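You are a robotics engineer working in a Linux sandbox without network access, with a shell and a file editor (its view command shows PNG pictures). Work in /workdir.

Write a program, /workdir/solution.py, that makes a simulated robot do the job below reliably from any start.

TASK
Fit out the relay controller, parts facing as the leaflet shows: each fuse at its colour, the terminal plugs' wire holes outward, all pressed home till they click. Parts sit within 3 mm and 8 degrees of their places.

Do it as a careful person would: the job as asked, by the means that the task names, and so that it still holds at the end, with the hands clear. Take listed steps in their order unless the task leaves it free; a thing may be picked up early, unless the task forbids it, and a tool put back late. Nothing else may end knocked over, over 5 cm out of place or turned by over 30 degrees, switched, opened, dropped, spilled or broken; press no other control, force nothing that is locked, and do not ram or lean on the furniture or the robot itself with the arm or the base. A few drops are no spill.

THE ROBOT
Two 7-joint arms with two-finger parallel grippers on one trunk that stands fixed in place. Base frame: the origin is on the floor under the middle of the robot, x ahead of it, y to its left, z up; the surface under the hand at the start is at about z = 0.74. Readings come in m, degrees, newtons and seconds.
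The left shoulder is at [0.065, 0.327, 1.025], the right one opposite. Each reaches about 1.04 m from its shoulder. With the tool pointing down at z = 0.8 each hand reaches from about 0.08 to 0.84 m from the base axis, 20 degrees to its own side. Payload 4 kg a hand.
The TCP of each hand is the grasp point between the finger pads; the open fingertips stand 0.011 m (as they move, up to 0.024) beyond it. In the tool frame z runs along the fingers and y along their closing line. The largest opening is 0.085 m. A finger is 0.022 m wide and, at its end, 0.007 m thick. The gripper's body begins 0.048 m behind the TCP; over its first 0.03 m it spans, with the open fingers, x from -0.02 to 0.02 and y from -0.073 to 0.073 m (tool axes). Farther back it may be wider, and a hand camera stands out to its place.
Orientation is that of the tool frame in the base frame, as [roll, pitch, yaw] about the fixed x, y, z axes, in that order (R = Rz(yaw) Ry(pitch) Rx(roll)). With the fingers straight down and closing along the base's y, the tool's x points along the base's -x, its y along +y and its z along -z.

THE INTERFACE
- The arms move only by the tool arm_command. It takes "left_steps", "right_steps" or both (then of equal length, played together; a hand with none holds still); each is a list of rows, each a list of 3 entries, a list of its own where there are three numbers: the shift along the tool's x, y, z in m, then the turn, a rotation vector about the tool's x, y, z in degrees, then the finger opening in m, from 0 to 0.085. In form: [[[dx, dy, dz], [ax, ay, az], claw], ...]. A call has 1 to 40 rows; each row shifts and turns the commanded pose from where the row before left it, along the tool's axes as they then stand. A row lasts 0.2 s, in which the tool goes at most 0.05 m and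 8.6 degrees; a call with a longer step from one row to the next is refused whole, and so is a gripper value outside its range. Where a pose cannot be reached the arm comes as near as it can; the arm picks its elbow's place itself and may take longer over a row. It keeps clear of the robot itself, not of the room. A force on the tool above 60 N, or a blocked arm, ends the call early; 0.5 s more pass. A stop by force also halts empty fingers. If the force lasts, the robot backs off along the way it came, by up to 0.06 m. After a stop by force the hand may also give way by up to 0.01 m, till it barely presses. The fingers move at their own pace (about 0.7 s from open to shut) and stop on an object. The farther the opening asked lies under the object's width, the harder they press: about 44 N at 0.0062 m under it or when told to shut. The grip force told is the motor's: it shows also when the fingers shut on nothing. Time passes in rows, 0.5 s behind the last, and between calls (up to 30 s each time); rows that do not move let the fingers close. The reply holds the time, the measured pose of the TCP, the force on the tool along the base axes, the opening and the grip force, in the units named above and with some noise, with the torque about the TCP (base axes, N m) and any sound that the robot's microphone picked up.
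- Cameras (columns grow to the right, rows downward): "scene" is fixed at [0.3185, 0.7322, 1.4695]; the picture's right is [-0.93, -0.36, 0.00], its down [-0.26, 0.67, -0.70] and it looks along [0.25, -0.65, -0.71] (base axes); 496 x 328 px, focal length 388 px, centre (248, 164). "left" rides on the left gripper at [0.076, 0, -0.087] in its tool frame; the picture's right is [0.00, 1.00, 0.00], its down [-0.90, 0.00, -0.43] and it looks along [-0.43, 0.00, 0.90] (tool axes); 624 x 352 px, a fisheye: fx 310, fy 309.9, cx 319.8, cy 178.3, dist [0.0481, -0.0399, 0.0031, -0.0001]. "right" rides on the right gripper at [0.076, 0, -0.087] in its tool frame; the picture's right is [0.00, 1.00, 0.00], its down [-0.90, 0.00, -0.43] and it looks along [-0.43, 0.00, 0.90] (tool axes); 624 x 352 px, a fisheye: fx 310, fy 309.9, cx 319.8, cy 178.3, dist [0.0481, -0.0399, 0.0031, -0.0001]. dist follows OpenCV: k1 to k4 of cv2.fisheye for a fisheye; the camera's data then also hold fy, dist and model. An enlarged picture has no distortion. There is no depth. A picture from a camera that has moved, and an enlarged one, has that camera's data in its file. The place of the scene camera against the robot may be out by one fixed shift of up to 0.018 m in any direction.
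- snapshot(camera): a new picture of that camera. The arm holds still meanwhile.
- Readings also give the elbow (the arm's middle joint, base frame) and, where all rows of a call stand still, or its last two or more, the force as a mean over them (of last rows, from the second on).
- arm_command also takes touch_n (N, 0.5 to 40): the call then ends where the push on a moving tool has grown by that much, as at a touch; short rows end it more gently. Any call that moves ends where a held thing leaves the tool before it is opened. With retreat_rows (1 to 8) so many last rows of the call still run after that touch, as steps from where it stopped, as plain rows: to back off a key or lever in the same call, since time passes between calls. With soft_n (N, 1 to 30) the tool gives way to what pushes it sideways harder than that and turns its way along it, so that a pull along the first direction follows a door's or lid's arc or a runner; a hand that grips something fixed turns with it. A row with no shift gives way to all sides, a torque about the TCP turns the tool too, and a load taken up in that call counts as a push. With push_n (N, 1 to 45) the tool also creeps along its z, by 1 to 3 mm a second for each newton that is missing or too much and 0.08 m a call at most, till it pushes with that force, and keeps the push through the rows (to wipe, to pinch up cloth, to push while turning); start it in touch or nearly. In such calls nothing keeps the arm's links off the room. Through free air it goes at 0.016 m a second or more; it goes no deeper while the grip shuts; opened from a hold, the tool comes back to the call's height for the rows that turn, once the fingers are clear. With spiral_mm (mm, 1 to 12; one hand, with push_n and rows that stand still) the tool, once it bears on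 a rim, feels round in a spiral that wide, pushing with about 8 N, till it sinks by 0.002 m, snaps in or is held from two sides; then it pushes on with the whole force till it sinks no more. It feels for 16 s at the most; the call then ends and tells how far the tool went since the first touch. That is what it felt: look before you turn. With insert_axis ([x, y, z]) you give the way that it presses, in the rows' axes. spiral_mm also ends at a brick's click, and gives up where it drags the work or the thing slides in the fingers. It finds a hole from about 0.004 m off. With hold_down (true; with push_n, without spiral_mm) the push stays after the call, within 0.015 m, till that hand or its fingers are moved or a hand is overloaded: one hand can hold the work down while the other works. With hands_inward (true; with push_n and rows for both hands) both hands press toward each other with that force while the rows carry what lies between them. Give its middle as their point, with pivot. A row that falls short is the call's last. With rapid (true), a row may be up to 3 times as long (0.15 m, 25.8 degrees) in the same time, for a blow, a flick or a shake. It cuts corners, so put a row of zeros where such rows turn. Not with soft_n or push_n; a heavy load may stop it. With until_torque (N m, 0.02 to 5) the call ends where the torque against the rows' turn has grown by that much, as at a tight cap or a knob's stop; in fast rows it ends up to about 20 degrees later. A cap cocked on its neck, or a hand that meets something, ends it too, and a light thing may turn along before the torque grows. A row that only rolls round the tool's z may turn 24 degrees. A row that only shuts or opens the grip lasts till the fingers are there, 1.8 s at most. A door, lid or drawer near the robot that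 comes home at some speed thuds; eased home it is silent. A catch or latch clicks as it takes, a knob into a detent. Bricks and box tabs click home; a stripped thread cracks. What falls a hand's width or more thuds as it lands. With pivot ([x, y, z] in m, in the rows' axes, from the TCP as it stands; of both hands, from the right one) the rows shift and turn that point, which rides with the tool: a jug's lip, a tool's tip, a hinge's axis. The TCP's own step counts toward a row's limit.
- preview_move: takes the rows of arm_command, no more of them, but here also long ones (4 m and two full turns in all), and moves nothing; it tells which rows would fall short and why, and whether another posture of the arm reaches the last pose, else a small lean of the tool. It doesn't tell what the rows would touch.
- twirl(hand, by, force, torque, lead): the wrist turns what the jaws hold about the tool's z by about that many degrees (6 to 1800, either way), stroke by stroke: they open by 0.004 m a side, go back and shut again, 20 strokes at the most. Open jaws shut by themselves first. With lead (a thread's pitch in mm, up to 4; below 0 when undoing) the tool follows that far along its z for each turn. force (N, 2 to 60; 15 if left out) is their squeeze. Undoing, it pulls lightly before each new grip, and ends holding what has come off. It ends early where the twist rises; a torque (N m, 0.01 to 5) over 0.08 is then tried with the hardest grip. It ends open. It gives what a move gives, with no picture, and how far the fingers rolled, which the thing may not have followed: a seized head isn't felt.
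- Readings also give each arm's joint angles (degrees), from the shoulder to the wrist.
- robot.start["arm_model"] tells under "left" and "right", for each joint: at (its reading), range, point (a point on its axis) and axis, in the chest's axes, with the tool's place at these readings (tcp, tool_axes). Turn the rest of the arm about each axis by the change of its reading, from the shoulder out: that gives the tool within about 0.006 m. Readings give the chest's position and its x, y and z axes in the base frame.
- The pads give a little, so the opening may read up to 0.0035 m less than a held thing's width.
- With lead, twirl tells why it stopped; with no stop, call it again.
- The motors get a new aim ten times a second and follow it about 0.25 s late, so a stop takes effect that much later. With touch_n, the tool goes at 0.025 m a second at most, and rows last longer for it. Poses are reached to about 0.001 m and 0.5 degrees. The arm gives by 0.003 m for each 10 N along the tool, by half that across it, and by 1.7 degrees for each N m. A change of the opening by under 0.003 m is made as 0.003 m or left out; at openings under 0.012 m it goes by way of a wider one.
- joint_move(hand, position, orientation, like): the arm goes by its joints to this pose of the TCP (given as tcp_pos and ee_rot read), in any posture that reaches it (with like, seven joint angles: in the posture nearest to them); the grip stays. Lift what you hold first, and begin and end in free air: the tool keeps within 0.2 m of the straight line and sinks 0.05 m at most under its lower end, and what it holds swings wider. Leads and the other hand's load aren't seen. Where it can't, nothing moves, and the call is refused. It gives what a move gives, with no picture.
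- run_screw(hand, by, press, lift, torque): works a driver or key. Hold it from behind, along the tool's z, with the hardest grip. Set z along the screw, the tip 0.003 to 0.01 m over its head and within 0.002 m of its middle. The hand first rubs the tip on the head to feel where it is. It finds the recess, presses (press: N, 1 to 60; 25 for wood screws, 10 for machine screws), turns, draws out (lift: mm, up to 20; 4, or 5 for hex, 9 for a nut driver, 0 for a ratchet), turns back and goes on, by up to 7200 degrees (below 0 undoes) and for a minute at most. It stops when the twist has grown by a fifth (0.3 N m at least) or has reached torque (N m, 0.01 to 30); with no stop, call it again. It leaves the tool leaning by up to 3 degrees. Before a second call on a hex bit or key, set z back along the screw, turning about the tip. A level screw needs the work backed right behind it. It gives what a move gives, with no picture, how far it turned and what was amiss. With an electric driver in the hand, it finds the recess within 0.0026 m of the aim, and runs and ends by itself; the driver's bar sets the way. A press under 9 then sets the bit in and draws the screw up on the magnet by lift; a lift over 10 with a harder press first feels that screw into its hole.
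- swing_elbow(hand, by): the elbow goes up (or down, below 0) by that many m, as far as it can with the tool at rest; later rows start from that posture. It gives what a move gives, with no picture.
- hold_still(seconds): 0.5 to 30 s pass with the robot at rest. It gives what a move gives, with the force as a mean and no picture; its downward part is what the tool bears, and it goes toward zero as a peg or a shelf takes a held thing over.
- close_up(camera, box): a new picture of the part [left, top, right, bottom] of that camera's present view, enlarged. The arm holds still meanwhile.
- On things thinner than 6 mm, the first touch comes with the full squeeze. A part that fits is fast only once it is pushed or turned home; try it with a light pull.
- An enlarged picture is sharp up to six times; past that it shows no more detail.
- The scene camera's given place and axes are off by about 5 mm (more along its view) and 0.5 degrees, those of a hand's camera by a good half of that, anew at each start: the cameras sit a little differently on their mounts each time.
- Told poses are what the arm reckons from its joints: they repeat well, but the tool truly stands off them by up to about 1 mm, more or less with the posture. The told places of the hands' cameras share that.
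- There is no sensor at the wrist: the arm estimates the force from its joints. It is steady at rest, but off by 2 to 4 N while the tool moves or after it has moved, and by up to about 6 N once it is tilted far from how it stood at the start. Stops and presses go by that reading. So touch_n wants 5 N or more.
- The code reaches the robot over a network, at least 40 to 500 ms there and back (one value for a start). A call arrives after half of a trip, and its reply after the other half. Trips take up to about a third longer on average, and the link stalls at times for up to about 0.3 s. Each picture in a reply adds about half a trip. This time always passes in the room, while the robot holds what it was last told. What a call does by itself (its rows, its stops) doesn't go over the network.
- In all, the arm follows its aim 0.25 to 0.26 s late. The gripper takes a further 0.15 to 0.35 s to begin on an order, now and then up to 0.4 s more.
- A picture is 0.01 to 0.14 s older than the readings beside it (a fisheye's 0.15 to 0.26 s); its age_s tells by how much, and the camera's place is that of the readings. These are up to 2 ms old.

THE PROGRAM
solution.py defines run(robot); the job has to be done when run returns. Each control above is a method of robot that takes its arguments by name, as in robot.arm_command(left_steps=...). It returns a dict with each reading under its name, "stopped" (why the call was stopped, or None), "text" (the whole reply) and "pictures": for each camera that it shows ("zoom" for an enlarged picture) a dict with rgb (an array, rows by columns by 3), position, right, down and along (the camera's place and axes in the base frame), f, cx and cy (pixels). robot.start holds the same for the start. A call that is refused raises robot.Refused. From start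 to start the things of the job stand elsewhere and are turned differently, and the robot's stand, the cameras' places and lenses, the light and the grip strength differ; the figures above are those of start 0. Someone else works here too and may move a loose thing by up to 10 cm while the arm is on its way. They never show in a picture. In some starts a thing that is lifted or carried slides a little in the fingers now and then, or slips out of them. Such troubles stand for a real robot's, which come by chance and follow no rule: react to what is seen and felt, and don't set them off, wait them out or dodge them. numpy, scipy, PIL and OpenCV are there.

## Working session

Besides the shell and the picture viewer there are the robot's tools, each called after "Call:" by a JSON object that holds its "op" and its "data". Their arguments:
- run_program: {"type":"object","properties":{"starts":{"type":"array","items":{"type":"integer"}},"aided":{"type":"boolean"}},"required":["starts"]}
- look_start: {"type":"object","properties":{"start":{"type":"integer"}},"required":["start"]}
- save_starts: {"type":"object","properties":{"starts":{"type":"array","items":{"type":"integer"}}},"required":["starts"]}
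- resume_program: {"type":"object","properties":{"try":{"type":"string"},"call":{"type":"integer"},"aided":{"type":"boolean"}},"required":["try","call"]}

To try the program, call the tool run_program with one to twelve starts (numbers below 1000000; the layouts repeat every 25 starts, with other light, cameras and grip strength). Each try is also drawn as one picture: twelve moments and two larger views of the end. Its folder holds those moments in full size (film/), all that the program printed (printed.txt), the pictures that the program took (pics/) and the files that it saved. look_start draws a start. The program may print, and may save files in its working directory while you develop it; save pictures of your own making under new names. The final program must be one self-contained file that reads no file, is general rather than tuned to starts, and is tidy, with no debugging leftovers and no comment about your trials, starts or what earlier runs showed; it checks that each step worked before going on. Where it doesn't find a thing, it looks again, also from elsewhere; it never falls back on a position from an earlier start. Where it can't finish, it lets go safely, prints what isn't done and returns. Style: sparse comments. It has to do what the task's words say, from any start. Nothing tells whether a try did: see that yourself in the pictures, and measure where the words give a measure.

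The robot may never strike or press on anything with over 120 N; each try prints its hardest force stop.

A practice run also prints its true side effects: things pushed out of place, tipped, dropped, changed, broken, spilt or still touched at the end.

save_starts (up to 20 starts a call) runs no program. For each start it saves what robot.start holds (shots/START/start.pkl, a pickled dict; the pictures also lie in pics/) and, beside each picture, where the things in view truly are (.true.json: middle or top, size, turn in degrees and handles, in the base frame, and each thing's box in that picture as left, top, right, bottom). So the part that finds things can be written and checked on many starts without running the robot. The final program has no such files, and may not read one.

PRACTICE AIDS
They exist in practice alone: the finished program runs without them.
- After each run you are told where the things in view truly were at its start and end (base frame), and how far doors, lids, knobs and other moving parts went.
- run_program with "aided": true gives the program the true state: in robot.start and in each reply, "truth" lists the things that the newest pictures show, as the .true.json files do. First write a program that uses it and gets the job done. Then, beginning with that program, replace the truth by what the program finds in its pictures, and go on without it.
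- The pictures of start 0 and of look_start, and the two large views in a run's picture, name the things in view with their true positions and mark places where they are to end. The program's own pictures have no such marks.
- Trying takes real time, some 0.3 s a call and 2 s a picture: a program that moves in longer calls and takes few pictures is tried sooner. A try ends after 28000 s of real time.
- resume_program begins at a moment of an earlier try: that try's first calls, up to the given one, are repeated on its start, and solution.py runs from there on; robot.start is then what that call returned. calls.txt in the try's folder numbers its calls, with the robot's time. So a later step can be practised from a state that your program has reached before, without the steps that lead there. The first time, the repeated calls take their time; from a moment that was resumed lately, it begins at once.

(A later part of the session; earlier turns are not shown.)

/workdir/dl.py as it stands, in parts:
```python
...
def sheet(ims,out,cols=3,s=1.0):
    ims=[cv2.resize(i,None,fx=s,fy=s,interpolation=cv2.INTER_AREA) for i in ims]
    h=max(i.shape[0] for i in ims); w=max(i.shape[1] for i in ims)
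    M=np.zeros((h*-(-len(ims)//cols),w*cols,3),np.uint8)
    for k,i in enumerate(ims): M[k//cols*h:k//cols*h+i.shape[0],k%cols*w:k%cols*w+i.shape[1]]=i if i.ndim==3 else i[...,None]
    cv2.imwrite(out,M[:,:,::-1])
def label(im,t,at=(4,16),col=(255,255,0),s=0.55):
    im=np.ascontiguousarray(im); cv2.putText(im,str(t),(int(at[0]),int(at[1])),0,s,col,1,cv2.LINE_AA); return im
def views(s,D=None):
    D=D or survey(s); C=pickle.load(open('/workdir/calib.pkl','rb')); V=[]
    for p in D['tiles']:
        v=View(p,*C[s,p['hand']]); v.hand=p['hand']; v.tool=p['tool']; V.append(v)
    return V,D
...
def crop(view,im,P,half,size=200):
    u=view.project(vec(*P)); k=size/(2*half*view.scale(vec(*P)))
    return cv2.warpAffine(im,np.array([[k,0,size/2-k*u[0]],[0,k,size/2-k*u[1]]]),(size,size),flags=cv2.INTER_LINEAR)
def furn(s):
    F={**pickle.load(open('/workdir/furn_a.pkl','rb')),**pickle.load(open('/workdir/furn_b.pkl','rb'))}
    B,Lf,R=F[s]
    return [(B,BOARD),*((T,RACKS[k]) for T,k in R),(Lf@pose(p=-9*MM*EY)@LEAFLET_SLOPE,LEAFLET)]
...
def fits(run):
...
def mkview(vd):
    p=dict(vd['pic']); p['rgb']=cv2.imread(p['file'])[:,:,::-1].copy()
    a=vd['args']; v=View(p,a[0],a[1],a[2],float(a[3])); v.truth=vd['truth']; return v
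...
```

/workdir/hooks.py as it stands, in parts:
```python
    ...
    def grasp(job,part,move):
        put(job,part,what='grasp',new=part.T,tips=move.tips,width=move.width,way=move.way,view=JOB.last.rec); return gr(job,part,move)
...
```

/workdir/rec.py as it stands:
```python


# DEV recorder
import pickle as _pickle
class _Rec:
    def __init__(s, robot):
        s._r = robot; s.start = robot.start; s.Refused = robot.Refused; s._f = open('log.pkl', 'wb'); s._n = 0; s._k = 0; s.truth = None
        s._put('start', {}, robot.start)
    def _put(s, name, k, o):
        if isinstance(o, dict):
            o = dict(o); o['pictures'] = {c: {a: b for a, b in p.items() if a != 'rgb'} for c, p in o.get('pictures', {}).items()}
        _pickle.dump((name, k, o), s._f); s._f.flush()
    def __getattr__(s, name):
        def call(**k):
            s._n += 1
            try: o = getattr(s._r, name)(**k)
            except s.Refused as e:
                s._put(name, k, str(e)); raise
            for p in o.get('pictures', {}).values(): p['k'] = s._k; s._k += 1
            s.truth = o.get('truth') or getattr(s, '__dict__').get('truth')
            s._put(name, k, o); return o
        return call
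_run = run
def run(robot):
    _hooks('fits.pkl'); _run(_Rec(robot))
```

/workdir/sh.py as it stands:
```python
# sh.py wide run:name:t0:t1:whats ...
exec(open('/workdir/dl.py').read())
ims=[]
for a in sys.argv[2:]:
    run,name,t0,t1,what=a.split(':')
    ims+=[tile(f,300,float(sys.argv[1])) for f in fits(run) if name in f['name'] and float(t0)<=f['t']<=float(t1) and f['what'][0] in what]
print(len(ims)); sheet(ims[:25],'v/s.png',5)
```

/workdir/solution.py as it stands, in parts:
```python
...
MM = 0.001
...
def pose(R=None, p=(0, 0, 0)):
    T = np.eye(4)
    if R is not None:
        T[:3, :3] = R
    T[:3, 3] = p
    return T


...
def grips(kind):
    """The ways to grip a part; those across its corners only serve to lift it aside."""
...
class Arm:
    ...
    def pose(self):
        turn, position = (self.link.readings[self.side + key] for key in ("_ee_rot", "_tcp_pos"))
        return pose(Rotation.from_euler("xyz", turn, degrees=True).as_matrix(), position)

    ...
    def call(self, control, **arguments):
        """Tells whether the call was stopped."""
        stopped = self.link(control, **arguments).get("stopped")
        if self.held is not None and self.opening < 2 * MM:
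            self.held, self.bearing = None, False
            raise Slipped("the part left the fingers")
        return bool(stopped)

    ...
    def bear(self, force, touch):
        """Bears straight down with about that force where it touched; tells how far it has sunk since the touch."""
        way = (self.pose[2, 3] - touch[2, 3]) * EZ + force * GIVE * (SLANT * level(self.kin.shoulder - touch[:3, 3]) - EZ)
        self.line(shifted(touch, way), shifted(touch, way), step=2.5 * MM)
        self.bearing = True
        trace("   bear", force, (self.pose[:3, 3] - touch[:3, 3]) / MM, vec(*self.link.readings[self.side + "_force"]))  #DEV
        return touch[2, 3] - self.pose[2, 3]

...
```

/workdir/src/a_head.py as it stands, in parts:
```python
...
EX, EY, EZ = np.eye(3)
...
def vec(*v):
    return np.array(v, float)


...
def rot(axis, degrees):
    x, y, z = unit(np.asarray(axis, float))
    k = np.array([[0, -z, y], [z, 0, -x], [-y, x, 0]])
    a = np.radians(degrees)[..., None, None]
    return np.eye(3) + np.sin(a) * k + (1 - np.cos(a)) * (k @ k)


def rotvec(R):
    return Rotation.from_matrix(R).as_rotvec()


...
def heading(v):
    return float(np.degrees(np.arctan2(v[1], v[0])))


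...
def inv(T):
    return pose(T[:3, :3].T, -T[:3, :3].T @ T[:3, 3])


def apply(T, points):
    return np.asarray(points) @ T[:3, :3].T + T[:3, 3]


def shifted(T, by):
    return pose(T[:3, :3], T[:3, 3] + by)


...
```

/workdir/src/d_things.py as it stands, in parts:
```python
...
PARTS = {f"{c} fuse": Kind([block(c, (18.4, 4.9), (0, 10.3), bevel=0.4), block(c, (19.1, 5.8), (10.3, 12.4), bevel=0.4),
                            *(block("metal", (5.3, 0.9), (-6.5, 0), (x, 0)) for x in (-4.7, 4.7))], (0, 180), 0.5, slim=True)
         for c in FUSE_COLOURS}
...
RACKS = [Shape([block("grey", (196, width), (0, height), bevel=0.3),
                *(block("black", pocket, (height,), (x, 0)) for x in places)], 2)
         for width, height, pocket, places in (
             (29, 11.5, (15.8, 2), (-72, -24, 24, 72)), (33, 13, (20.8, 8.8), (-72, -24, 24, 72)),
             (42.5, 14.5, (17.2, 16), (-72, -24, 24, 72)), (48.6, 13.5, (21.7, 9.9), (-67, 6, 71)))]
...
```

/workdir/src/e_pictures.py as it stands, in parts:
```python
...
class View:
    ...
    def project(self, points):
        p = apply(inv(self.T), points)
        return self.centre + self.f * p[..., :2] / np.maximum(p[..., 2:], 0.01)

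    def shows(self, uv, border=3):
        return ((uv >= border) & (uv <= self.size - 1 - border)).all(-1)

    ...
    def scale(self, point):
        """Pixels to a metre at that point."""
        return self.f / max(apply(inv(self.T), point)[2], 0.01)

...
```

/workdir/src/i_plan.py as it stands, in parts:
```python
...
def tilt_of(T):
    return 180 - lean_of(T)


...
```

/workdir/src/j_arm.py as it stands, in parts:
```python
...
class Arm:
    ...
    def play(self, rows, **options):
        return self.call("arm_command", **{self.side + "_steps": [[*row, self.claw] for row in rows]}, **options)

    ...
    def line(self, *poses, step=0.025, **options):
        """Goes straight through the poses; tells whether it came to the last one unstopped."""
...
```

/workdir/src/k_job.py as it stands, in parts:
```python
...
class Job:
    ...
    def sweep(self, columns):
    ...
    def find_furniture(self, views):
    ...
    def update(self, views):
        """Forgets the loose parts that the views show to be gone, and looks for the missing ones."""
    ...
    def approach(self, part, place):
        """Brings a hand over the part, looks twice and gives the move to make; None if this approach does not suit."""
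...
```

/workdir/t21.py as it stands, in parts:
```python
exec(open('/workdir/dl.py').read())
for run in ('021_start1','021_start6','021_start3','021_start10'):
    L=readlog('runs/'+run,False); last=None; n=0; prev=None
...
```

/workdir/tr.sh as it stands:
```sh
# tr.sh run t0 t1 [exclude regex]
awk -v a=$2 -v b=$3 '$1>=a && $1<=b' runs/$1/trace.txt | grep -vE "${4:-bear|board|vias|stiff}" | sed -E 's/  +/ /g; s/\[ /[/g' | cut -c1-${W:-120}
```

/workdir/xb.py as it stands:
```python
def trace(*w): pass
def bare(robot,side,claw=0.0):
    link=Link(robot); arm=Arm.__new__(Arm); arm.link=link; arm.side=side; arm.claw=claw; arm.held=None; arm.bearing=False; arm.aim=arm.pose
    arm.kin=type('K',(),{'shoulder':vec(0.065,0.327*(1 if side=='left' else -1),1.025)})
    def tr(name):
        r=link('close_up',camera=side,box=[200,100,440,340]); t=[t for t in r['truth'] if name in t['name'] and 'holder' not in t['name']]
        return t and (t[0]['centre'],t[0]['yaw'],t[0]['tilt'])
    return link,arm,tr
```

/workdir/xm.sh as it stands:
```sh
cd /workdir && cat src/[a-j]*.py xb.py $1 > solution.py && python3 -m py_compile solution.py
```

```bash
cd /workdir && grep -hE "SURVEY" runs/021_start{3,6,10}/trace.txt | cut -c1-100; bash tr.sh 021_start6 60 112 'found [^r]|found re[l]|found ra|vias' | cut -c1-110; cat > t22.py <<'E'
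exec(open('/workdir/dl.py').read())
f=fits('021_start6')[0]
for n,T in f['things']:
    if isinstance(n,int) or n in('board','leaflet'): print(n,T[:3,3]*1000,round(heading(T[:3,0])))
for T,s in furn(31): print('  ',RACKS.index(s) if s in RACKS else '',T[:3,3]*1000,round(heading(T[:3,0])))
E
python3 t22.py
```

```text
  62.8 SURVEY 6 16 missing []
  47.3 SURVEY 6 16 missing []
  80.4 SURVEY 6 16 missing []
 74.1 locate 1.38 0.65 9.28 err [-1.5 -0.9 0.4] tilt 0/0 yaw -93/-90.0
 78.1 locate 1.37 4.85 2.31 err [-0.8 1.7 -3.6] tilt 1/0 yaw -91/-90.0
 85.8 gripped 5.5 of 5.8 [0.27 0.7 -0.51] [0.4 0.1 0.9] 26.6
 92.9 (stiff fit 0.66 0.22 0.01 )
 92.9 held 0.77 [-0.45 -0.19 -0.22] -0.0 err [-0.8 3.5 -4. ] tilt 0/2 yaw -90/-90.0
 92.9 board 0.64 [-1.39 -0.72 -0.02] 752.57 -90.46
 96.0 (stiff fit 0.89 0.16 0.0 )
 96.0 held 0.89 [0.2 -0.01 0.17] 0.0 err [-1.1 3.2 -3.8] tilt 0/2 yaw -90/-90.0
 96.0 board 0.62 [0.01 0.1 -0.03] 752.54 -90.52
 100.9 bear 5 [0.1 0.1 0. ] [-1.2 -1.5 5.8]
 102.1 bear 13 [-0.1 0. 0. ] [-1.1 -1.2 11.4]
 102.1 peck [0.18 0.21 -3.2 ] 0.0 0.0
 106.3 bear 5 [-0.5 -0.3 0. ] [-0.9 -0.6 4.4]
 107.4 bear 13 [-0.8 -0.5 -0.1] [-0.8 0. 10.4]
 107.4 peck [-0.92 0.1 -3.5 ] 0.0 0.1
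 111.6 bear 5 [-0.7 -0.4 0. ] [-0.5 -0.5 3.6]
board [ 659.52 -169.72  752.59] -90
0 [678.81 103.93 740.  ] 90
1 [602.71 104.49 739.99] 90
2 [762.43 102.9  739.97] 90
3 [ 693.57 -444.45  739.99] -90
leaflet [ 824.05 -168.06  740.  ] -96
    [ 660.36 -169.82  752.48] -90
   0 [680.01 104.71 740.66] 90
   1 [604.98 104.55 740.67] 90
   2 [764.76 104.66 740.4 ] 90
   3 [ 695.   -444.76  739.49] -90
    [ 824.05 -168.06  740.  ] -96
```

```bash
cd /workdir && python3 sh.py 2.5 "021_start6:red:0:100:lh" "021_start1:radio:1980:2000:h" "021_start6:blue:490:500:h"; grep -h -B3 "does not sit" runs/021_*/trace.txt | grep -E "held" | cut -c1-110
```

```text
7
1993.1  held 0.34 [ 0.09  0.18 -0.16] 0.01 err [ 2.8 -0.6 -0.2] tilt 0/11 yaw -90/-90.0
 548.4  held 0.37 [ 0.49 -0.11  0.37] 0.0 err [ 1.5  0.7 -0.4] tilt 0/3 yaw -90/-90.0
 604.8  held 0.19 [-0.31  0.07  0.97] -4.84 err [ 0.  -0.7 -0. ] tilt 5/0 yaw 90/-90.0
 249.2  held 0.4 [-0.11  0.01 -0.05] 0.0 err [-0.6 -0.2  0.9] tilt 0/0 yaw 90/90.0
 252.6  held 0.16 [ 0.1  -0.04  0.05] 0.02 err [-0.  -0.2  1.1] tilt 0/0 yaw 90/90.0
 342.9  held 0.38 [-1.07  0.12  0.47] 3.63 err [ 1.7  0.1 -0.4] tilt 4/0 yaw 90/90.0
 533.1  held 0.36 [-1.38  0.11  0.56] 3.82 err [ 1.4  0.1 -0.6] tilt 4/1 yaw 90/90.0
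```

View /workdir/v/s.png

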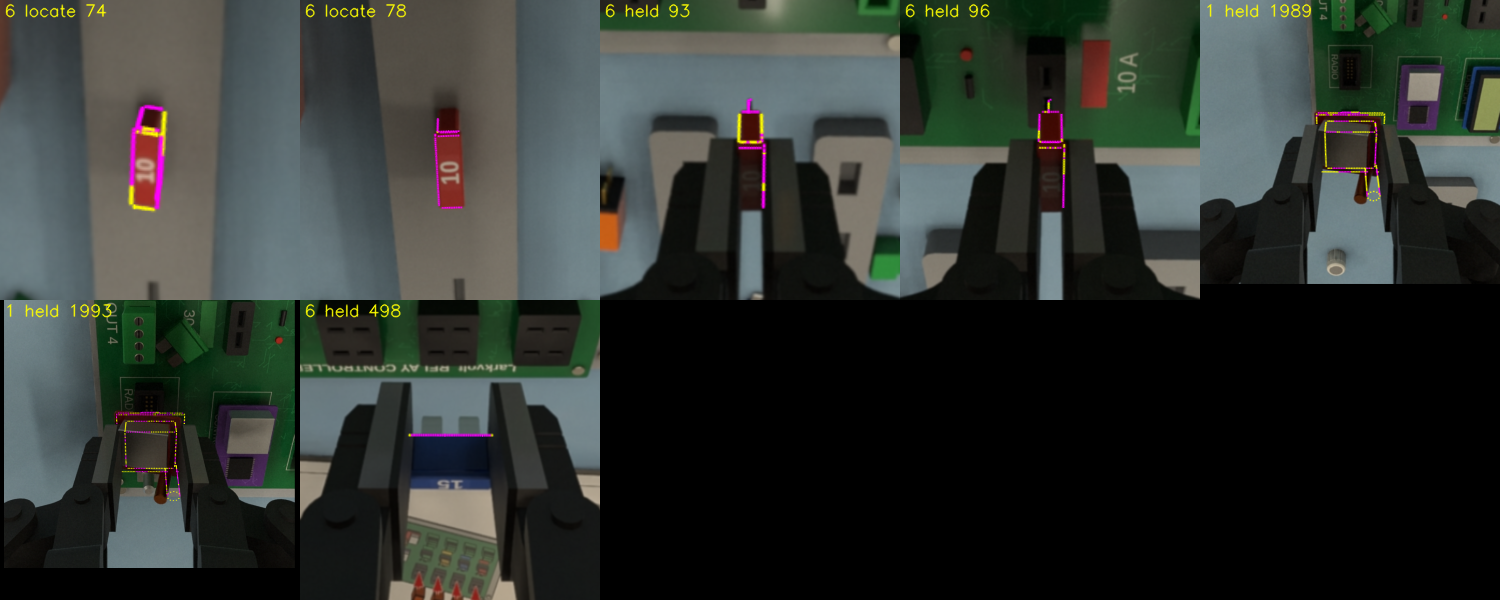

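```bash
cd /workdir && cat > t23.py <<'E'
exec(open('/workdir/dl.py').read())
ims=[]
for f in fits('021_start10'):
    if f['what']=='locate' and 'control' in f['name'] and len(ims)<6 and (len(f['views'])==2 or len(ims)<2):
        v=mkview(f['views'][0]); c=apply(f['new'],PARTS[f['name']].shape.middle); ims.append(label(crop(v,v.rgb,c,0.045,400),round(f['t'])))
        B=[T for n,T in f['things'] if n=='board'][0]; L=inv(B)@f['new']; print(round(f['t']),L[:3,3]*1000,heading(L[:3,0]),tilt_of(L))
for s in (39,44):
    V,D=views(s); t=[t for t in D['truth'] if 'radio' in t['name']][0]; c=vec(*t['centre']); B=furn(s)[0][0]
    print(s,t['centre'],t['yaw'],t.get('tilt'),apply(inv(B),c)*1000)
    V=sorted([v for v in V if v.shows(v.project(c),40)],key=lambda v:-v.scale(c))
    ims+=[label(crop(v,v.rgb,c,0.04,400),s) for v in V[:3]]
sheet(ims,'v/s.png',4)
E
python3 t23.py
```

```text
105 [-49.37  80.03  -1.37] -77.5403158076105 2.911934393851027
109 [-49.83  80.77   0.63] -77.6325557493367 1.7086293108694974
148 [-50.28  81.67  -0.02] -77.66409122161548 0.09377116149178732
190 [-50.07  81.67   0.05] -77.34809327813869 0.034565543945888066
229 [-49.91  81.28   1.17] -77.52904889300821 1.7449810760186608
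1320 [-50.8   80.5   -1.18] -78.02924396922081 0.08708076987659297Traceback (most recent call last):
  File "/workdir/t23.py", line 8, in <module>
    V,D=views(s); t=[t for t in D['truth'] if 'radio' in t['name']][0]; c=vec(*t['centre']); B=furn(s)[0][0]
        ~~~~~^^^
  File "<string>", line 42, in views
TypeError: View.__init__() missing 2 required positional arguments: 'tool' and 'opening'
```

View /workdir/v/s.png

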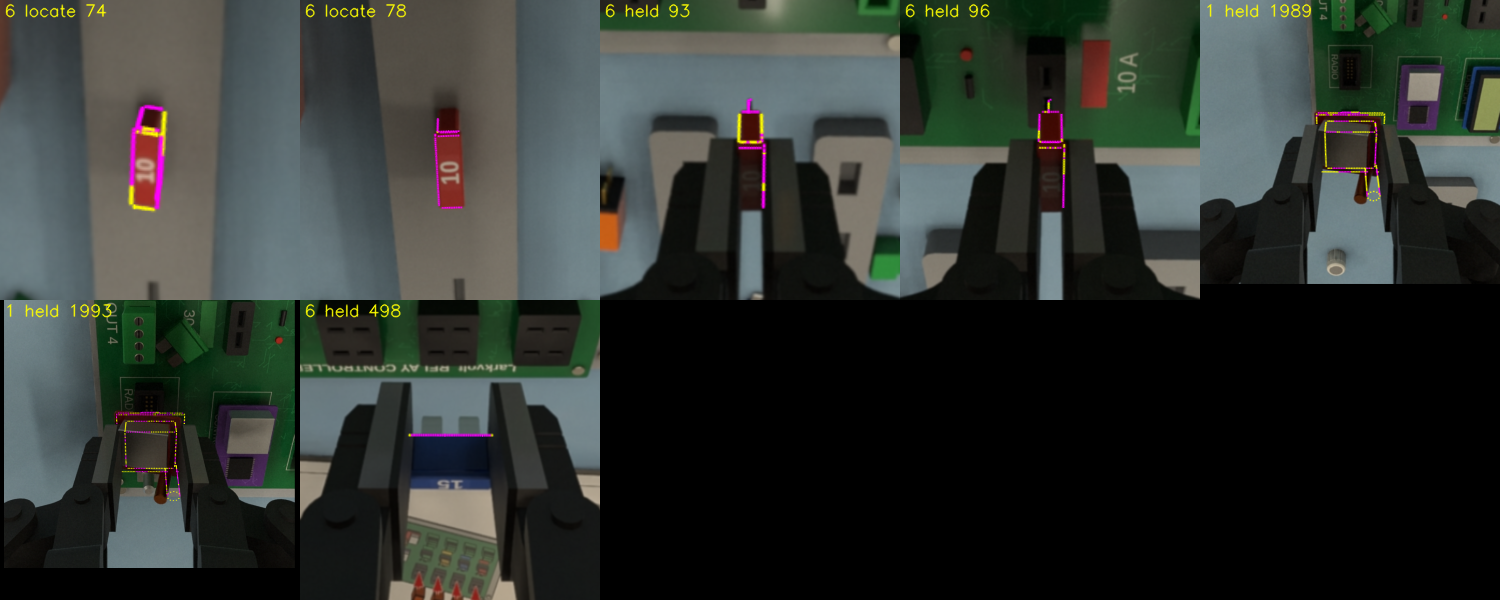

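```bash
cd /workdir && sed -i "s/v=View(p,\*C\[s,p\['hand'\]\]); v.hand=p\['hand'\]; v.tool=p\['tool'\]; V.append(v)/v=View(p,*C[s,p['hand']],p['tool'],p['w']); v.hand=p['hand']; V.append(v)/" dl.py && python3 t23.py | tail -2
```

```text
39 [0.619, -0.055, 0.759] -88.0 0 [35.18  6.13  8.45]
44 [0.639, -0.082, 0.759] -115.0 0 [60.9  28.17  6.13]
```

View /workdir/v/s.png

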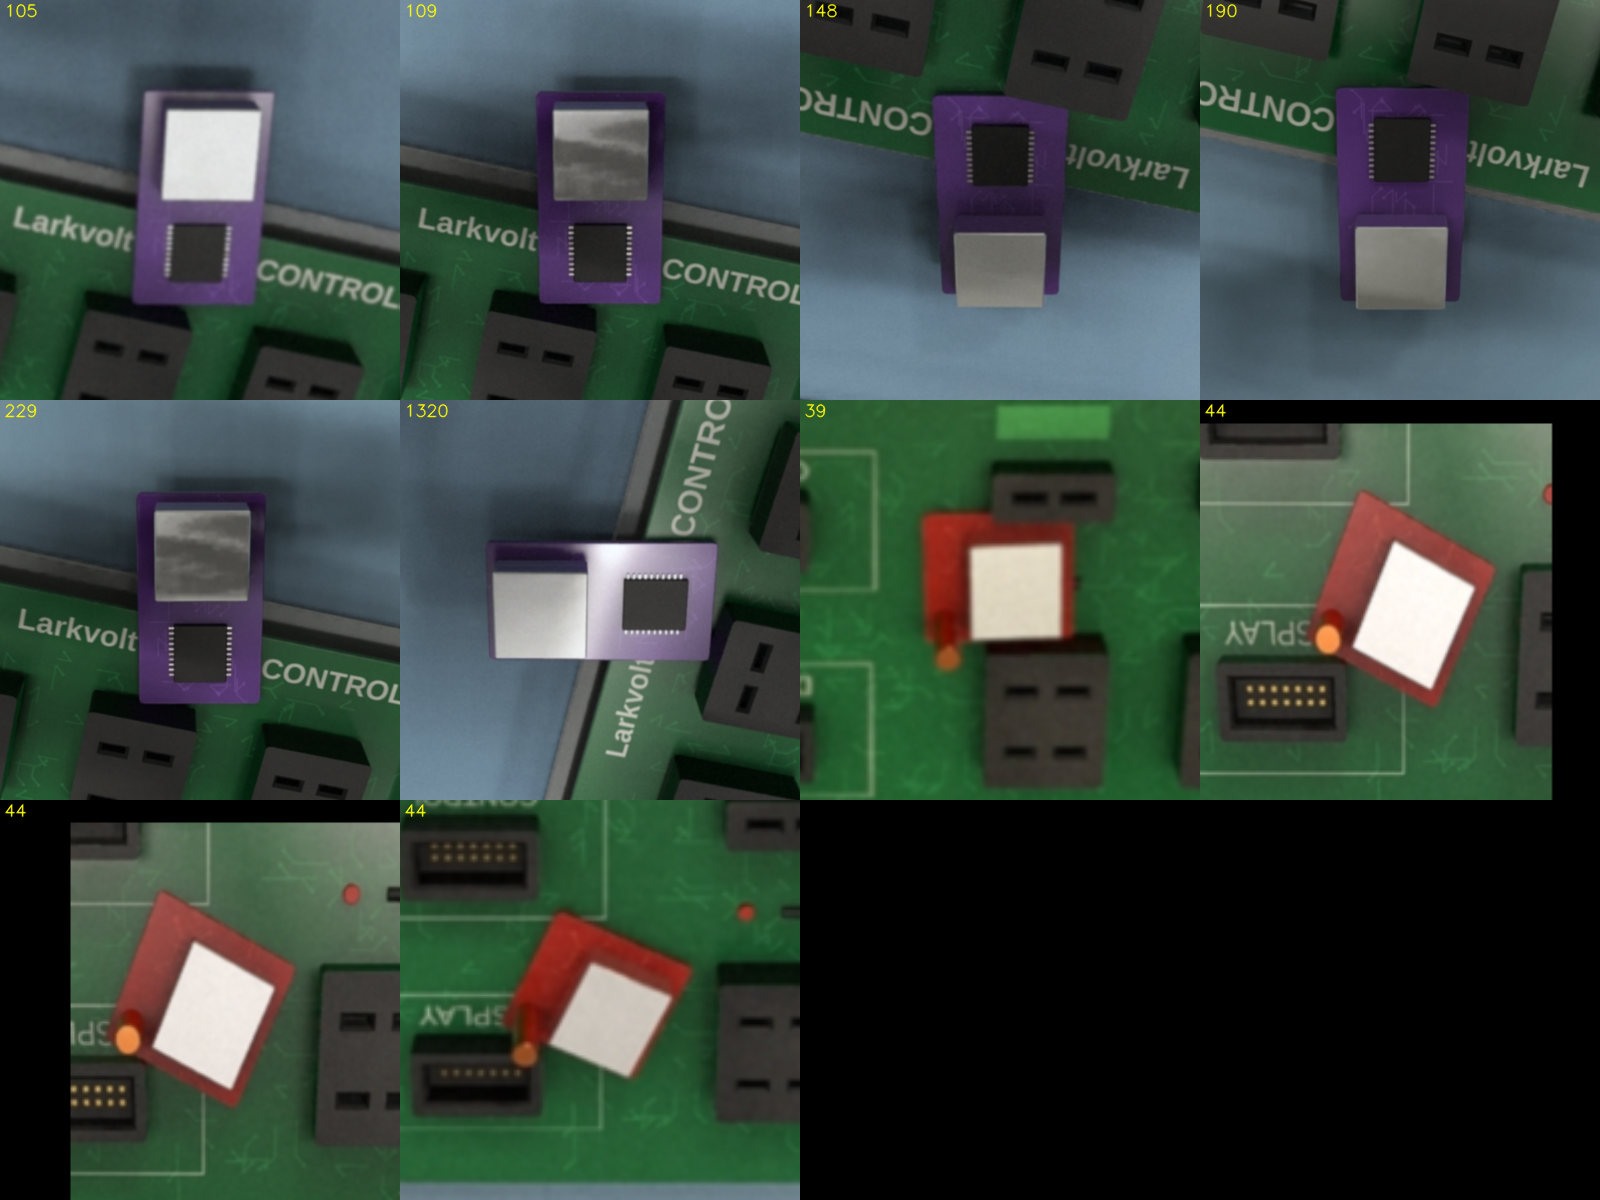

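```bash
cd /workdir && echo 'cd /workdir && cat src/*.py $1 > solution.py && python3 -m py_compile solution.py' > xj.sh && cat > x6.py <<'E'


def run(robot):
    global JOB
    JOB=job=Job(robot); link=job.link
    views=job.sweep(job.SWEEP[2:]); job.find_furniture(views)
    names=job.missing; job.missing=lambda: ['radio module']; job.update(views)
    part=job.loose[0]; place=[p for p in job.places if p.name==part.name][0]
    kind=part.kind
    for w in grips(kind):
        if w.width>0.024: w.loose[:]+=20
    for _ in range(3):
        move=job.approach(part,place)
        if move: break
    job.grasp(part,move); arm=job.arm; T0=arm.pose; s=arm.side; arm.held=None
    def show(w):
        r=link('close_up',camera=s,box=[200,100,440,340]); t=[t for t in r.get('truth',[]) if 'radio' in t['name']]
        print(w,((arm.pose[:3,3]-T0[:3,3])/MM).round(1),link.readings[s+'_force'],round(arm.opening*1000,1),t and (t[0]['centre'],t[0]['yaw'],t[0]['tilt']),link.readings.get('stopped'))
    show('gripped')
    for f in (10,20,30,40,50,58):
        arm.bear(-f,T0); show(f)
    arm.call('hold_still',seconds=20); show('held')
E
bash xj.sh x6.py
```

```text
(no output)
```

Call:
{"op": "run_program", "data": {"starts": [19], "aided": true}}

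```text
start 19: the program crashed; ended at 26 s after 18 calls; force stops 0; side effects: none; picture: runs/027_start19/film.png
truly, at the start (base frame, m): red fuse middle [0.508, 0.191, 0.742], turned -87.0 degrees; blue fuse middle [0.662, 0.418, 0.742], turned -169.0 degrees; yellow fuse middle [0.683, 0.168, 0.742], turned -173.0 degrees; green fuse middle [0.702, 0.315, 0.742], turned -117.0 degrees; green terminal plug middle [0.564, 0.367, 0.746], turned 96.0 degrees; green terminal plug middle [0.409, 0.208, 0.746], turned -69.0 degrees; green terminal plug middle [0.484, 0.24, 0.746], turned 157.0 degrees; green terminal plug middle [0.473, 0.044, 0.746], turned 176.0 degrees; blue display module middle [0.453, -0.349, 0.749], turned -130.0 degrees; purple control module middle [0.663, -0.429, 0.749], turned -116.0 degrees; red radio module middle [0.639, -0.082, 0.759], turned -115.0 degrees; white knob middle [0.73, -0.104, 0.748], turned -129.0 degrees; orange relay middle [0.884, 0.299, 0.75], turned 107.0 degrees; orange relay middle [0.76, 0.218, 0.765], turned -81.0 degrees; orange relay middle [0.768, 0.171, 0.765], turned -81.0 degrees; orange relay middle [0.731, 0.043, 0.75], turned 4.0 degrees
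truly, at the end (base frame, m): red fuse middle [0.508, 0.191, 0.742], turned -87.0 degrees; blue fuse middle [0.662, 0.418, 0.742], turned -169.0 degrees; yellow fuse middle [0.683, 0.168, 0.742], turned -173.0 degrees; green fuse middle [0.702, 0.315, 0.742], turned -117.0 degrees; green terminal plug middle [0.564, 0.367, 0.746], turned 96.0 degrees; green terminal plug middle [0.409, 0.208, 0.746], turned -69.0 degrees; green terminal plug middle [0.484, 0.24, 0.746], turned 157.0 degrees; green terminal plug middle [0.473, 0.044, 0.746], turned 176.0 degrees; blue display module middle [0.453, -0.349, 0.749], turned -130.0 degrees; purple control module middle [0.663, -0.429, 0.749], turned -116.0 degrees; red radio module middle [0.639, -0.082, 0.759], turned -115.0 degrees; white knob middle [0.73, -0.104, 0.748], turned -129.0 degrees; orange relay middle [0.884, 0.299, 0.75], turned 107.0 degrees; orange relay middle [0.76, 0.218, 0.765], turned -81.0 degrees; orange relay middle [0.768, 0.171, 0.765], turned -81.0 degrees; orange relay middle [0.731, 0.043, 0.75], turned 4.0 degrees
Traceback (most recent call last):
  File "solution.py", line 2011, in run
    names=job.missing; job.missing=lambda: ['radio module']; job.update(views)
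                                                             ~~~~~~~~~~^^^^^^^
  File "solution.py", line 1613, in update
    for name, T in found: trace("   found", name, apply(T, PARTS[name].shape.middle), truth(name, T))  #DEV
                                                                                      ~~~~~^^^^^^^^^
  File "solution.py", line 1505, in truth
    things = [t for t in getattr(JOB.link.robot, "truth", None) or [] if all(w in t["name"] for w in name.split()) and "holder" not in t["name"]]  #DEV
                         ^^^^^^^^^^^^^^^^^^^^^^^^^^^^^^^^^^^^^^^^^^^^
TypeError: 'function' object is not iterable
```

```bash
cd /workdir && echo 'cd /workdir && cat src/*.py $1 hooks.py rec.py > solution.py && python3 -m py_compile solution.py' > xj.sh && bash xj.sh x6.py
```

```text
(no output)
```

Call:
{"op": "run_program", "data": {"starts": [19], "aided": true}}

```text
start 19: the program ran to its end; ended at 97 s after 43 calls; force stops 0; side effects: relay radio is still touched; picture: runs/028_start19/film.png
truly, at the start (base frame, m): red fuse middle [0.508, 0.191, 0.742], turned -87.0 degrees; blue fuse middle [0.662, 0.418, 0.742], turned -169.0 degrees; yellow fuse middle [0.683, 0.168, 0.742], turned -173.0 degrees; green fuse middle [0.702, 0.315, 0.742], turned -117.0 degrees; green terminal plug middle [0.564, 0.367, 0.746], turned 96.0 degrees; green terminal plug middle [0.409, 0.208, 0.746], turned -69.0 degrees; green terminal plug middle [0.484, 0.24, 0.746], turned 157.0 degrees; green terminal plug middle [0.473, 0.044, 0.746], turned 176.0 degrees; blue display module middle [0.453, -0.349, 0.749], turned -130.0 degrees; purple control module middle [0.663, -0.429, 0.749], turned -116.0 degrees; red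 radio module middle [0.639, -0.082, 0.759], turned -115.0 degrees; white knob middle [0.73, -0.104, 0.748], turned -129.0 degrees; orange relay middle [0.884, 0.299, 0.75], turned 107.0 degrees; orange relay middle [0.76, 0.218, 0.765], turned -81.0 degrees; orange relay middle [0.768, 0.171, 0.765], turned -81.0 degrees; orange relay middle [0.731, 0.043, 0.75], turned 4.0 degrees
truly, at the end (base frame, m): red fuse middle [0.508, 0.191, 0.742], turned -87.0 degrees; blue fuse middle [0.662, 0.418, 0.742], turned -169.0 degrees; yellow fuse middle [0.683, 0.168, 0.742], turned -173.0 degrees; green fuse middle [0.702, 0.315, 0.742], turned -117.0 degrees; green terminal plug middle [0.564, 0.367, 0.746], turned 96.0 degrees; green terminal plug middle [0.409, 0.208, 0.746], turned -69.0 degrees; green terminal plug middle [0.484, 0.24, 0.746], turned 157.0 degrees; green terminal plug middle [0.473, 0.044, 0.746], turned 176.0 degrees; blue display module middle [0.453, -0.349, 0.749], turned -130.0 degrees; purple control module middle [0.663, -0.429, 0.749], turned -116.0 degrees; red radio module middle [0.639, -0.082, 0.759], turned -116.0 degrees; white knob middle [0.73, -0.104, 0.748], turned -129.0 degrees; orange relay middle [0.884, 0.299, 0.75], turned 107.0 degrees; orange relay middle [0.76, 0.218, 0.765], turned -81.0 degrees; orange relay middle [0.768, 0.171, 0.765], turned -81.0 degrees; orange relay middle [0.731, 0.043, 0.75], turned 4.0 degrees
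gripped [0. 0. 0.] [-1.3, 1.2, 0.5] 5.1 ([0.639, -0.082, 0.759], -116.0, 0) None
10 [-0.1  0.1  0. ] [-3.5, 0.5, -10.5] 5.1 ([0.639, -0.082, 0.759], -116.0, 0) None
20 [0.1 0.1 0.1] [-4.4, -0.1, -14.8] 5.1 ([0.639, -0.082, 0.759], -116.0, 0) None
30 [0.  0.2 0.1] [-4.9, 0.5, -14.8] 5.1 ([0.639, -0.082, 0.759], -116.0, 0) None
40 [0.2 0.3 0.2] [-6.3, -0.4, -14.0] 5.1 ([0.639, -0.082, 0.759], -116.0, 0) None
50 [0.4 0.3 0.3] [-4.1, 0.0, 0.2] 5.1 ([0.639, -0.082, 0.759], -116.0, 0) stopped in row 4 (right hand): the arm was blocked; the commanded pose is now the measured one
58 [0.5 0.4 0.6] [-4.0, -0.4, -0.4] 5.1 ([0.639, -0.082, 0.759], -116.0, 0) stopped in row 16 (right hand): the arm was blocked; the commanded pose is now the measured one
held [0.8 0.4 0.7] [-4.1, -0.5, -0.5] 5.1 ([0.639, -0.082, 0.759], -116.0, 0) None
```

```bash
cd /workdir && python3 lg.py 028_start19 50 64 | cut -c1-150; cat > x7.py <<'E'
def run(robot):
    link,arm,tr=bare(robot,'right'); T0=arm.pose
    def show(w): print(w,((arm.pose[:3,3]-T0[:3,3])/MM).round(1),link.readings['right_force'],link.readings['right_ft_torque'],round(arm.opening*1000,1),link.readings['right_finger_force'],str(link.readings.get('stopped'))[:90],tr('radio'))
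    Z=[([0,0,0],[0,0,0])]
    for f in (20,30,45):
        for extra in ({},{'spiral_mm':1}):
            try: arm.play(Z*15,push_n=f,insert_axis=[0,0,-1],**extra); show(('pull',f,extra)); print('   ',link.readings['text'][:200].replace('\n',' ')); break
            except Refusal as e: print(e)
    arm.line(T0); show('back')
    arm.play([([0,0,-0.05],[0,0,0])]+Z*2); show('jerk')
    arm.line(T0); show('back')
    arm.play([([0,0,-0.1],[0,0,0])]+Z*2,rapid=True); show('rapid')
E
bash xm.sh x7.py
```

```text
26 50.3 arm_co r  n1 c14 p[634.6 -92.9 858.9] r[179.9   0.2 -25.4] F[-0.9  0.6  0. ] w14.7
27 54.1 arm_co r {'touch_n': 8} n14 c14 p[635.3 -92.6 788.6] r[179.9   0.2 -25.4] F[-0.6  1.1 -0.1] w14.7
28 55.8 arm_co r  n1 c0 p[635.1 -92.2 788.8] r[179.9   0.2 -25.5] F[-1.3  1.2  0.5] w5.1
29 55.8 close_ r  036_zoom.png
30 58.3 arm_co r  n4 c0 p[635.  -92.1 788.8] r[179.6   0.6 -25.4] F[ -3.5   0.5 -10.5] w5.1
31 58.3 close_ r  038_zoom.png
32 60.8 arm_co r  n4 c0 p[635.2 -92.1 788.9] r[179.3   1.  -25.5] F[ -4.4  -0.1 -14.8] w5.1
33 60.8 close_ r  041_zoom.png
34 63.3 arm_co r  n4 c0 p[635.1 -92.  788.9] r[179.    1.3 -25.5] F[ -4.9   0.5 -14.8] w5.1
35 63.3 close_ r  043_zoom.png
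```

Call:
{"op": "resume_program", "data": {"try": "028_start19", "call": 29, "aided": true}}

```text
start 19: the program ran to its end; ended at 80 s after 14 calls; force stops 0; side effects: none; picture: runs/029_start19/film.png
truly, at the start (base frame, m): red fuse middle [0.508, 0.191, 0.742], turned -87.0 degrees; blue fuse middle [0.662, 0.418, 0.742], turned -169.0 degrees; yellow fuse middle [0.683, 0.168, 0.742], turned -173.0 degrees; green fuse middle [0.702, 0.315, 0.742], turned -117.0 degrees; green terminal plug middle [0.564, 0.367, 0.746], turned 96.0 degrees; green terminal plug middle [0.409, 0.208, 0.746], turned -69.0 degrees; green terminal plug middle [0.484, 0.24, 0.746], turned 157.0 degrees; green terminal plug middle [0.473, 0.044, 0.746], turned 176.0 degrees; blue display module middle [0.453, -0.349, 0.749], turned -130.0 degrees; purple control module middle [0.663, -0.429, 0.749], turned -116.0 degrees; red radio module middle [0.639, -0.082, 0.759], turned -115.0 degrees; white knob middle [0.73, -0.104, 0.748], turned -129.0 degrees; orange relay middle [0.884, 0.299, 0.75], turned 107.0 degrees; orange relay middle [0.76, 0.218, 0.765], turned -81.0 degrees; orange relay middle [0.768, 0.171, 0.765], turned -81.0 degrees; orange relay middle [0.731, 0.043, 0.75], turned 4.0 degrees
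truly, at the end (base frame, m): red fuse middle [0.508, 0.191, 0.742], turned -87.0 degrees; blue fuse middle [0.662, 0.418, 0.742], turned -169.0 degrees; yellow fuse middle [0.683, 0.168, 0.742], turned -173.0 degrees; green fuse middle [0.702, 0.315, 0.742], turned -117.0 degrees; green terminal plug middle [0.564, 0.367, 0.746], turned 96.0 degrees; green terminal plug middle [0.409, 0.208, 0.746], turned -69.0 degrees; green terminal plug middle [0.484, 0.24, 0.746], turned 157.0 degrees; green terminal plug middle [0.473, 0.044, 0.746], turned 176.0 degrees; blue display module middle [0.453, -0.349, 0.749], turned -130.0 degrees; purple control module middle [0.663, -0.429, 0.749], turned -116.0 degrees; red radio module middle [0.639, -0.082, 0.759], turned -116.0 degrees; white knob middle [0.73, -0.104, 0.748], turned -129.0 degrees; orange relay middle [0.884, 0.299, 0.75], turned 107.0 degrees; orange relay middle [0.76, 0.218, 0.765], turned -81.0 degrees; orange relay middle [0.768, 0.171, 0.765], turned -81.0 degrees; orange relay middle [0.731, 0.043, 0.75], turned 4.0 degrees
('pull', 20, {}) [ 0.5 -0.5 20.1] [-0.2, 0.5, -0.4] [-0.09, 0.06, -0.09] 0.0 23.3 stopped in row 13 (right hand): the held thing left the tool; the commanded pose is now th ([0.639, -0.082, 0.759], -116.0, 0)
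    time: 60.0 left_tcp_pos: [0.3002, 0.4698, 1.0201] left_ee_rot: [180.0, -0.1, 179.9] left_force: [-1.4, -1.9, 2.5] left_mean force: [-0.84, -1.92, 2.0] left_ft_torque: [0.31, -0.26, -0.06] left_gripper
('pull', 30, {}) [  0.7  -0.3 100.8] [0.2, 1.5, -0.7] [-0.37, 0.11, -0.07] 0.0 22.3 None ([0.639, -0.082, 0.759], -116.0, 0)
    time: 64.8 left_tcp_pos: [0.3002, 0.4698, 1.0201] left_ee_rot: [180.0, -0.1, 179.9] left_force: [-1.2, -1.8, 2.3] left_mean force: [-1.21, -1.87, 2.43] left_ft_torque: [0.29, -0.25, -0.08] left_grippe
('pull', 45, {}) [  1.2  -0.4 181.2] [-1.3, 0.5, -1.4] [-0.13, -0.22, -0.13] 0.0 22.2 None ([0.639, -0.082, 0.759], -116.0, 0)
    time: 69.5 left_tcp_pos: [0.3002, 0.4698, 1.0201] left_ee_rot: [180.0, -0.1, 179.9] left_force: [-1.2, -1.8, 2.5] left_mean force: [-1.26, -1.87, 2.41] left_ft_torque: [0.3, -0.24, -0.07] left_gripper
back [-0.5 -0.4  8.4] [-7.2, -2.7, 15.2] [-0.41, 0.06, -0.28] 0.0 17.7 None ([0.639, -0.082, 0.759], -116.0, 0)
jerk [-0.1  0.2 49.4] [0.8, 1.4, -1.1] [-0.3, 0.18, -0.22] 0.0 22.5 None ([0.639, -0.082, 0.759], -116.0, 0)
back [1.  0.3 8.3] [-4.4, -1.7, 12.3] [-0.17, -0.21, -0.18] 0.0 18.0 None ([0.639, -0.082, 0.759], -116.0, 0)
rapid [-0.2  0.1 99.9] [0.5, 1.3, -0.9] [-0.15, -0.11, -0.08] 0.0 22.8 None ([0.639, -0.082, 0.759], -116.0, 0)
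```

```bash
cd /workdir && cat > x8.py <<'E'
def run(robot):
    link,arm,tr=bare(robot,'right'); T0=arm.pose
    def show(w): print(w,((arm.pose[:3,3]-T0[:3,3])/MM).round(1),np.degrees(rotvec(T0[:3,:3].T@arm.pose[:3,:3])).round(1),link.readings['right_force'],link.readings['right_ft_torque'],round(arm.opening*1000,1),tr('control'))
    P=pose(T0[:3,:3],(0.641,-0.02,0.754))
    arm.bearing=True; arm.line(shifted(P@pose(rot(EZ,6))@inv(P)@T0,0.004*EX),step=2*MM); show('load')
    for k in range(4):
        arm.call('hold_still',seconds=30); show(k)
    Z=[([0,0,0],[0,0,0])]
    arm.play(Z*30,push_n=35,insert_axis=(T0[:3,:3].T@vec(1,0,0)).tolist()); show('side')
    arm.play(Z*30,push_n=45,insert_axis=(T0[:3,:3].T@vec(0,0,1)).tolist()); show('up')
E
bash xm.sh x8.py
```

```text
(no output)
```

Call:
{"op": "resume_program", "data": {"try": "021_start10", "call": 58, "aided": true}}

```text
start 10: the program ran to its end; ended at 260 s after 14 calls; force stops 0; side effects: relay brain is still touched; picture: runs/030_start10/film.png
truly, at the start (base frame, m): red fuse middle [0.628, 0.152, 0.742], turned -142.0 degrees; blue fuse middle [0.58, 0.277, 0.754], turned -90.0 degrees; yellow fuse middle [0.438, 0.026, 0.742], turned 167.0 degrees; green fuse middle [0.58, 0.229, 0.754], turned -90.0 degrees; green terminal plug middle [0.617, 0.343, 0.746], turned -148.0 degrees; green terminal plug middle [0.444, 0.287, 0.746], turned -26.0 degrees; green terminal plug middle [0.383, 0.077, 0.746], turned -85.0 degrees; green terminal plug middle [0.454, 0.098, 0.746], turned 149.0 degrees; blue display module middle [0.431, -0.341, 0.749], turned 129.0 degrees; purple control module middle [0.641, -0.02, 0.754], turned -168.0 degrees; red radio module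 middle [0.635, -0.45, 0.754], turned 76.0 degrees; white knob middle [0.418, -0.113, 0.748], turned 139.0 degrees; orange relay middle [0.777, 0.308, 0.75], turned 113.0 degrees; orange relay middle [0.665, 0.229, 0.765], turned -90.0 degrees; orange relay middle [0.77, 0.176, 0.75], turned 4.0 degrees; orange relay middle [0.713, 0.133, 0.75], turned -108.0 degrees
truly, at the end (base frame, m): red fuse middle [0.628, 0.152, 0.742], turned -142.0 degrees; blue fuse middle [0.58, 0.277, 0.754], turned -90.0 degrees; yellow fuse middle [0.438, 0.026, 0.742], turned 167.0 degrees; green fuse middle [0.58, 0.229, 0.754], turned -90.0 degrees; green terminal plug middle [0.617, 0.343, 0.746], turned -148.0 degrees; green terminal plug middle [0.444, 0.287, 0.746], turned -26.0 degrees; green terminal plug middle [0.383, 0.077, 0.746], turned -85.0 degrees; green terminal plug middle [0.454, 0.098, 0.746], turned 149.0 degrees; blue display module middle [0.431, -0.341, 0.749], turned 129.0 degrees; purple control module middle [0.642, -0.021, 0.754], turned -174.0 degrees; red radio module middle [0.635, -0.45, 0.754], turned 76.0 degrees; white knob middle [0.418, -0.113, 0.748], turned 139.0 degrees; orange relay middle [0.777, 0.308, 0.75], turned 113.0 degrees; orange relay middle [0.665, 0.229, 0.765], turned -90.0 degrees; orange relay middle [0.77, 0.176, 0.75], turned 4.0 degrees; orange relay middle [0.713, 0.133, 0.75], turned -108.0 degrees
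load [0.5 0.1 0. ] [ 0.3 -0.3  3.5] [-5.5, 1.0, 1.0] [-0.16, 0.12, 1.28] 29.1 ([0.641, -0.02, 0.754], -168.0, 1)
0 [ 1.4 -1.4  0. ] [-0.1 -0.2  5.5] [-5.8, -1.7, 3.3] [0.37, 0.08, 0.17] 28.5 ([0.641, -0.021, 0.754], -172.0, 2)
1 [ 1.4 -1.8 -1. ] [-0.  -0.2  5.8] [-4.1, -0.7, 2.5] [0.12, 0.2, -0.24] 28.0 ([0.641, -0.021, 0.754], -173.0, 2)
2 [ 1.5 -1.9 -1.4] [-0.  -0.2  5.9] [-4.0, 2.2, -1.0] [-0.28, 0.01, -0.03] 28.0 ([0.642, -0.021, 0.754], -173.0, 2)
3 [ 1.7 -1.9 -1.5] [-0.  -0.2  5.9] [-4.1, 1.2, 0.7] [-0.59, 0.03, 0.2] 28.0 ([0.642, -0.021, 0.754], -173.0, 2)
side [ 3.9 -1.5 -1.3] [-0.3 -4.2  5.6] [-34.5, 2.4, 11.0] [-0.13, 0.38, 0.01] 28.0 ([0.642, -0.021, 0.754], -173.0, 2)
up [ 5.  -1.6 -0.9] [-0.4 -6.4  5.8] [-1.3, 3.4, 0.3] [-0.37, -0.21, 0.2] 28.0 ([0.642, -0.021, 0.754], -174.0, 2)
```

```bash
cd /workdir && cat > x8.py <<'E'
def run(robot):
    link,arm,tr=bare(robot,'right'); T0=arm.pose
    def show(w): print(w,round(link.readings['time']),((arm.pose[:3,3]-T0[:3,3])/MM).round(1),np.degrees(rotvec(T0[:3,:3].T@arm.pose[:3,:3])).round(1),link.readings['right_force'],round(arm.opening*1000,1),tr('control'))
    Z=[([0,0,0],[0,0,0])]
    arm.play(Z*30,push_n=35,insert_axis=(T0[:3,:3].T@vec(1,0,0)).tolist(),hold_down=True); show('side')
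    for k in range(8):
        arm.call('hold_still',seconds=30); show(k)
E
bash xm.sh x8.py
```

```text
(no output)
```

Call:
{"op": "resume_program", "data": {"try": "021_start10", "call": 58, "aided": true}}

```text
start 10: the program ran to its end; ended at 375 s after 18 calls; force stops 0; side effects: none; picture: runs/031_start10/film.png
truly, at the start (base frame, m): red fuse middle [0.628, 0.152, 0.742], turned -142.0 degrees; blue fuse middle [0.58, 0.277, 0.754], turned -90.0 degrees; yellow fuse middle [0.438, 0.026, 0.742], turned 167.0 degrees; green fuse middle [0.58, 0.229, 0.754], turned -90.0 degrees; green terminal plug middle [0.617, 0.343, 0.746], turned -148.0 degrees; green terminal plug middle [0.444, 0.287, 0.746], turned -26.0 degrees; green terminal plug middle [0.383, 0.077, 0.746], turned -85.0 degrees; green terminal plug middle [0.454, 0.098, 0.746], turned 149.0 degrees; blue display module middle [0.431, -0.341, 0.749], turned 129.0 degrees; purple control module middle [0.641, -0.02, 0.754], turned -168.0 degrees; red radio module middle [0.635, -0.45, 0.754], turned 76.0 degrees; white knob middle [0.418, -0.113, 0.748], turned 139.0 degrees; orange relay middle [0.777, 0.308, 0.75], turned 113.0 degrees; orange relay middle [0.665, 0.229, 0.765], turned -90.0 degrees; orange relay middle [0.77, 0.176, 0.75], turned 4.0 degrees; orange relay middle [0.713, 0.133, 0.75], turned -108.0 degrees
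truly, at the end (base frame, m): red fuse middle [0.628, 0.152, 0.742], turned -142.0 degrees; blue fuse middle [0.58, 0.277, 0.754], turned -90.0 degrees; yellow fuse middle [0.438, 0.026, 0.742], turned 167.0 degrees; green fuse middle [0.58, 0.229, 0.754], turned -90.0 degrees; green terminal plug middle [0.617, 0.343, 0.746], turned -148.0 degrees; green terminal plug middle [0.444, 0.287, 0.746], turned -26.0 degrees; green terminal plug middle [0.383, 0.077, 0.746], turned -85.0 degrees; green terminal plug middle [0.454, 0.098, 0.746], turned 149.0 degrees; blue display module middle [0.431, -0.341, 0.749], turned 129.0 degrees; purple control module middle [0.644, -0.02, 0.752], turned -168.0 degrees; red radio module middle [0.635, -0.45, 0.754], turned 76.0 degrees; white knob middle [0.418, -0.113, 0.748], turned 139.0 degrees; orange relay middle [0.777, 0.308, 0.75], turned 113.0 degrees; orange relay middle [0.665, 0.229, 0.765], turned -90.0 degrees; orange relay middle [0.77, 0.176, 0.75], turned 4.0 degrees; orange relay middle [0.713, 0.133, 0.75], turned -108.0 degrees
side 125 [2.5 0.7 0. ] [-0.3 -4.8 -0.5] [-33.3, 1.4, 11.6] 28.0 ([0.641, -0.02, 0.754], -168.0, 2)
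0 156 [ 5.3  1.  -1. ] [-0.2 -5.5 -0.4] [-33.6, 2.4, 11.0] 28.0 ([0.642, -0.02, 0.754], -168.0, 2)
1 187 [ 7.9  1.2 -2.3] [-0.1 -5.2 -0.3] [-33.0, 1.5, 9.8] 28.0 ([0.643, -0.02, 0.753], -168.0, 4)
2 218 [23.5  4.2 -9.4] [ 0.1 -3.8 -0.4] [-32.7, 1.4, 0.2] 27.5 ([0.644, -0.02, 0.753], -168.0, 5)
3 250 [50.9 -0.4  0.2] [0. 0. 0.] [-0.1, 0.3, 0.1] 0.0 ([0.644, -0.02, 0.752], -168.0, 1)
4 281 [50.9 -0.4  0.2] [0. 0. 0.] [-0.2, 0.2, -0.1] 0.0 ([0.644, -0.02, 0.752], -168.0, 1)
5 312 [50.9 -0.4  0.2] [0. 0. 0.] [-0.1, 0.2, -0.2] 0.0 ([0.644, -0.02, 0.752], -168.0, 1)
6 343 [50.9 -0.4  0.3] [0. 0. 0.] [-0.1, 0.4, 0.0] 0.0 ([0.644, -0.02, 0.752], -168.0, 1)
7 374 [50.9 -0.4  0.2] [0. 0. 0.] [-0.1, 0.3, 0.0] 0.0 ([0.644, -0.02, 0.752], -168.0, 1)
```

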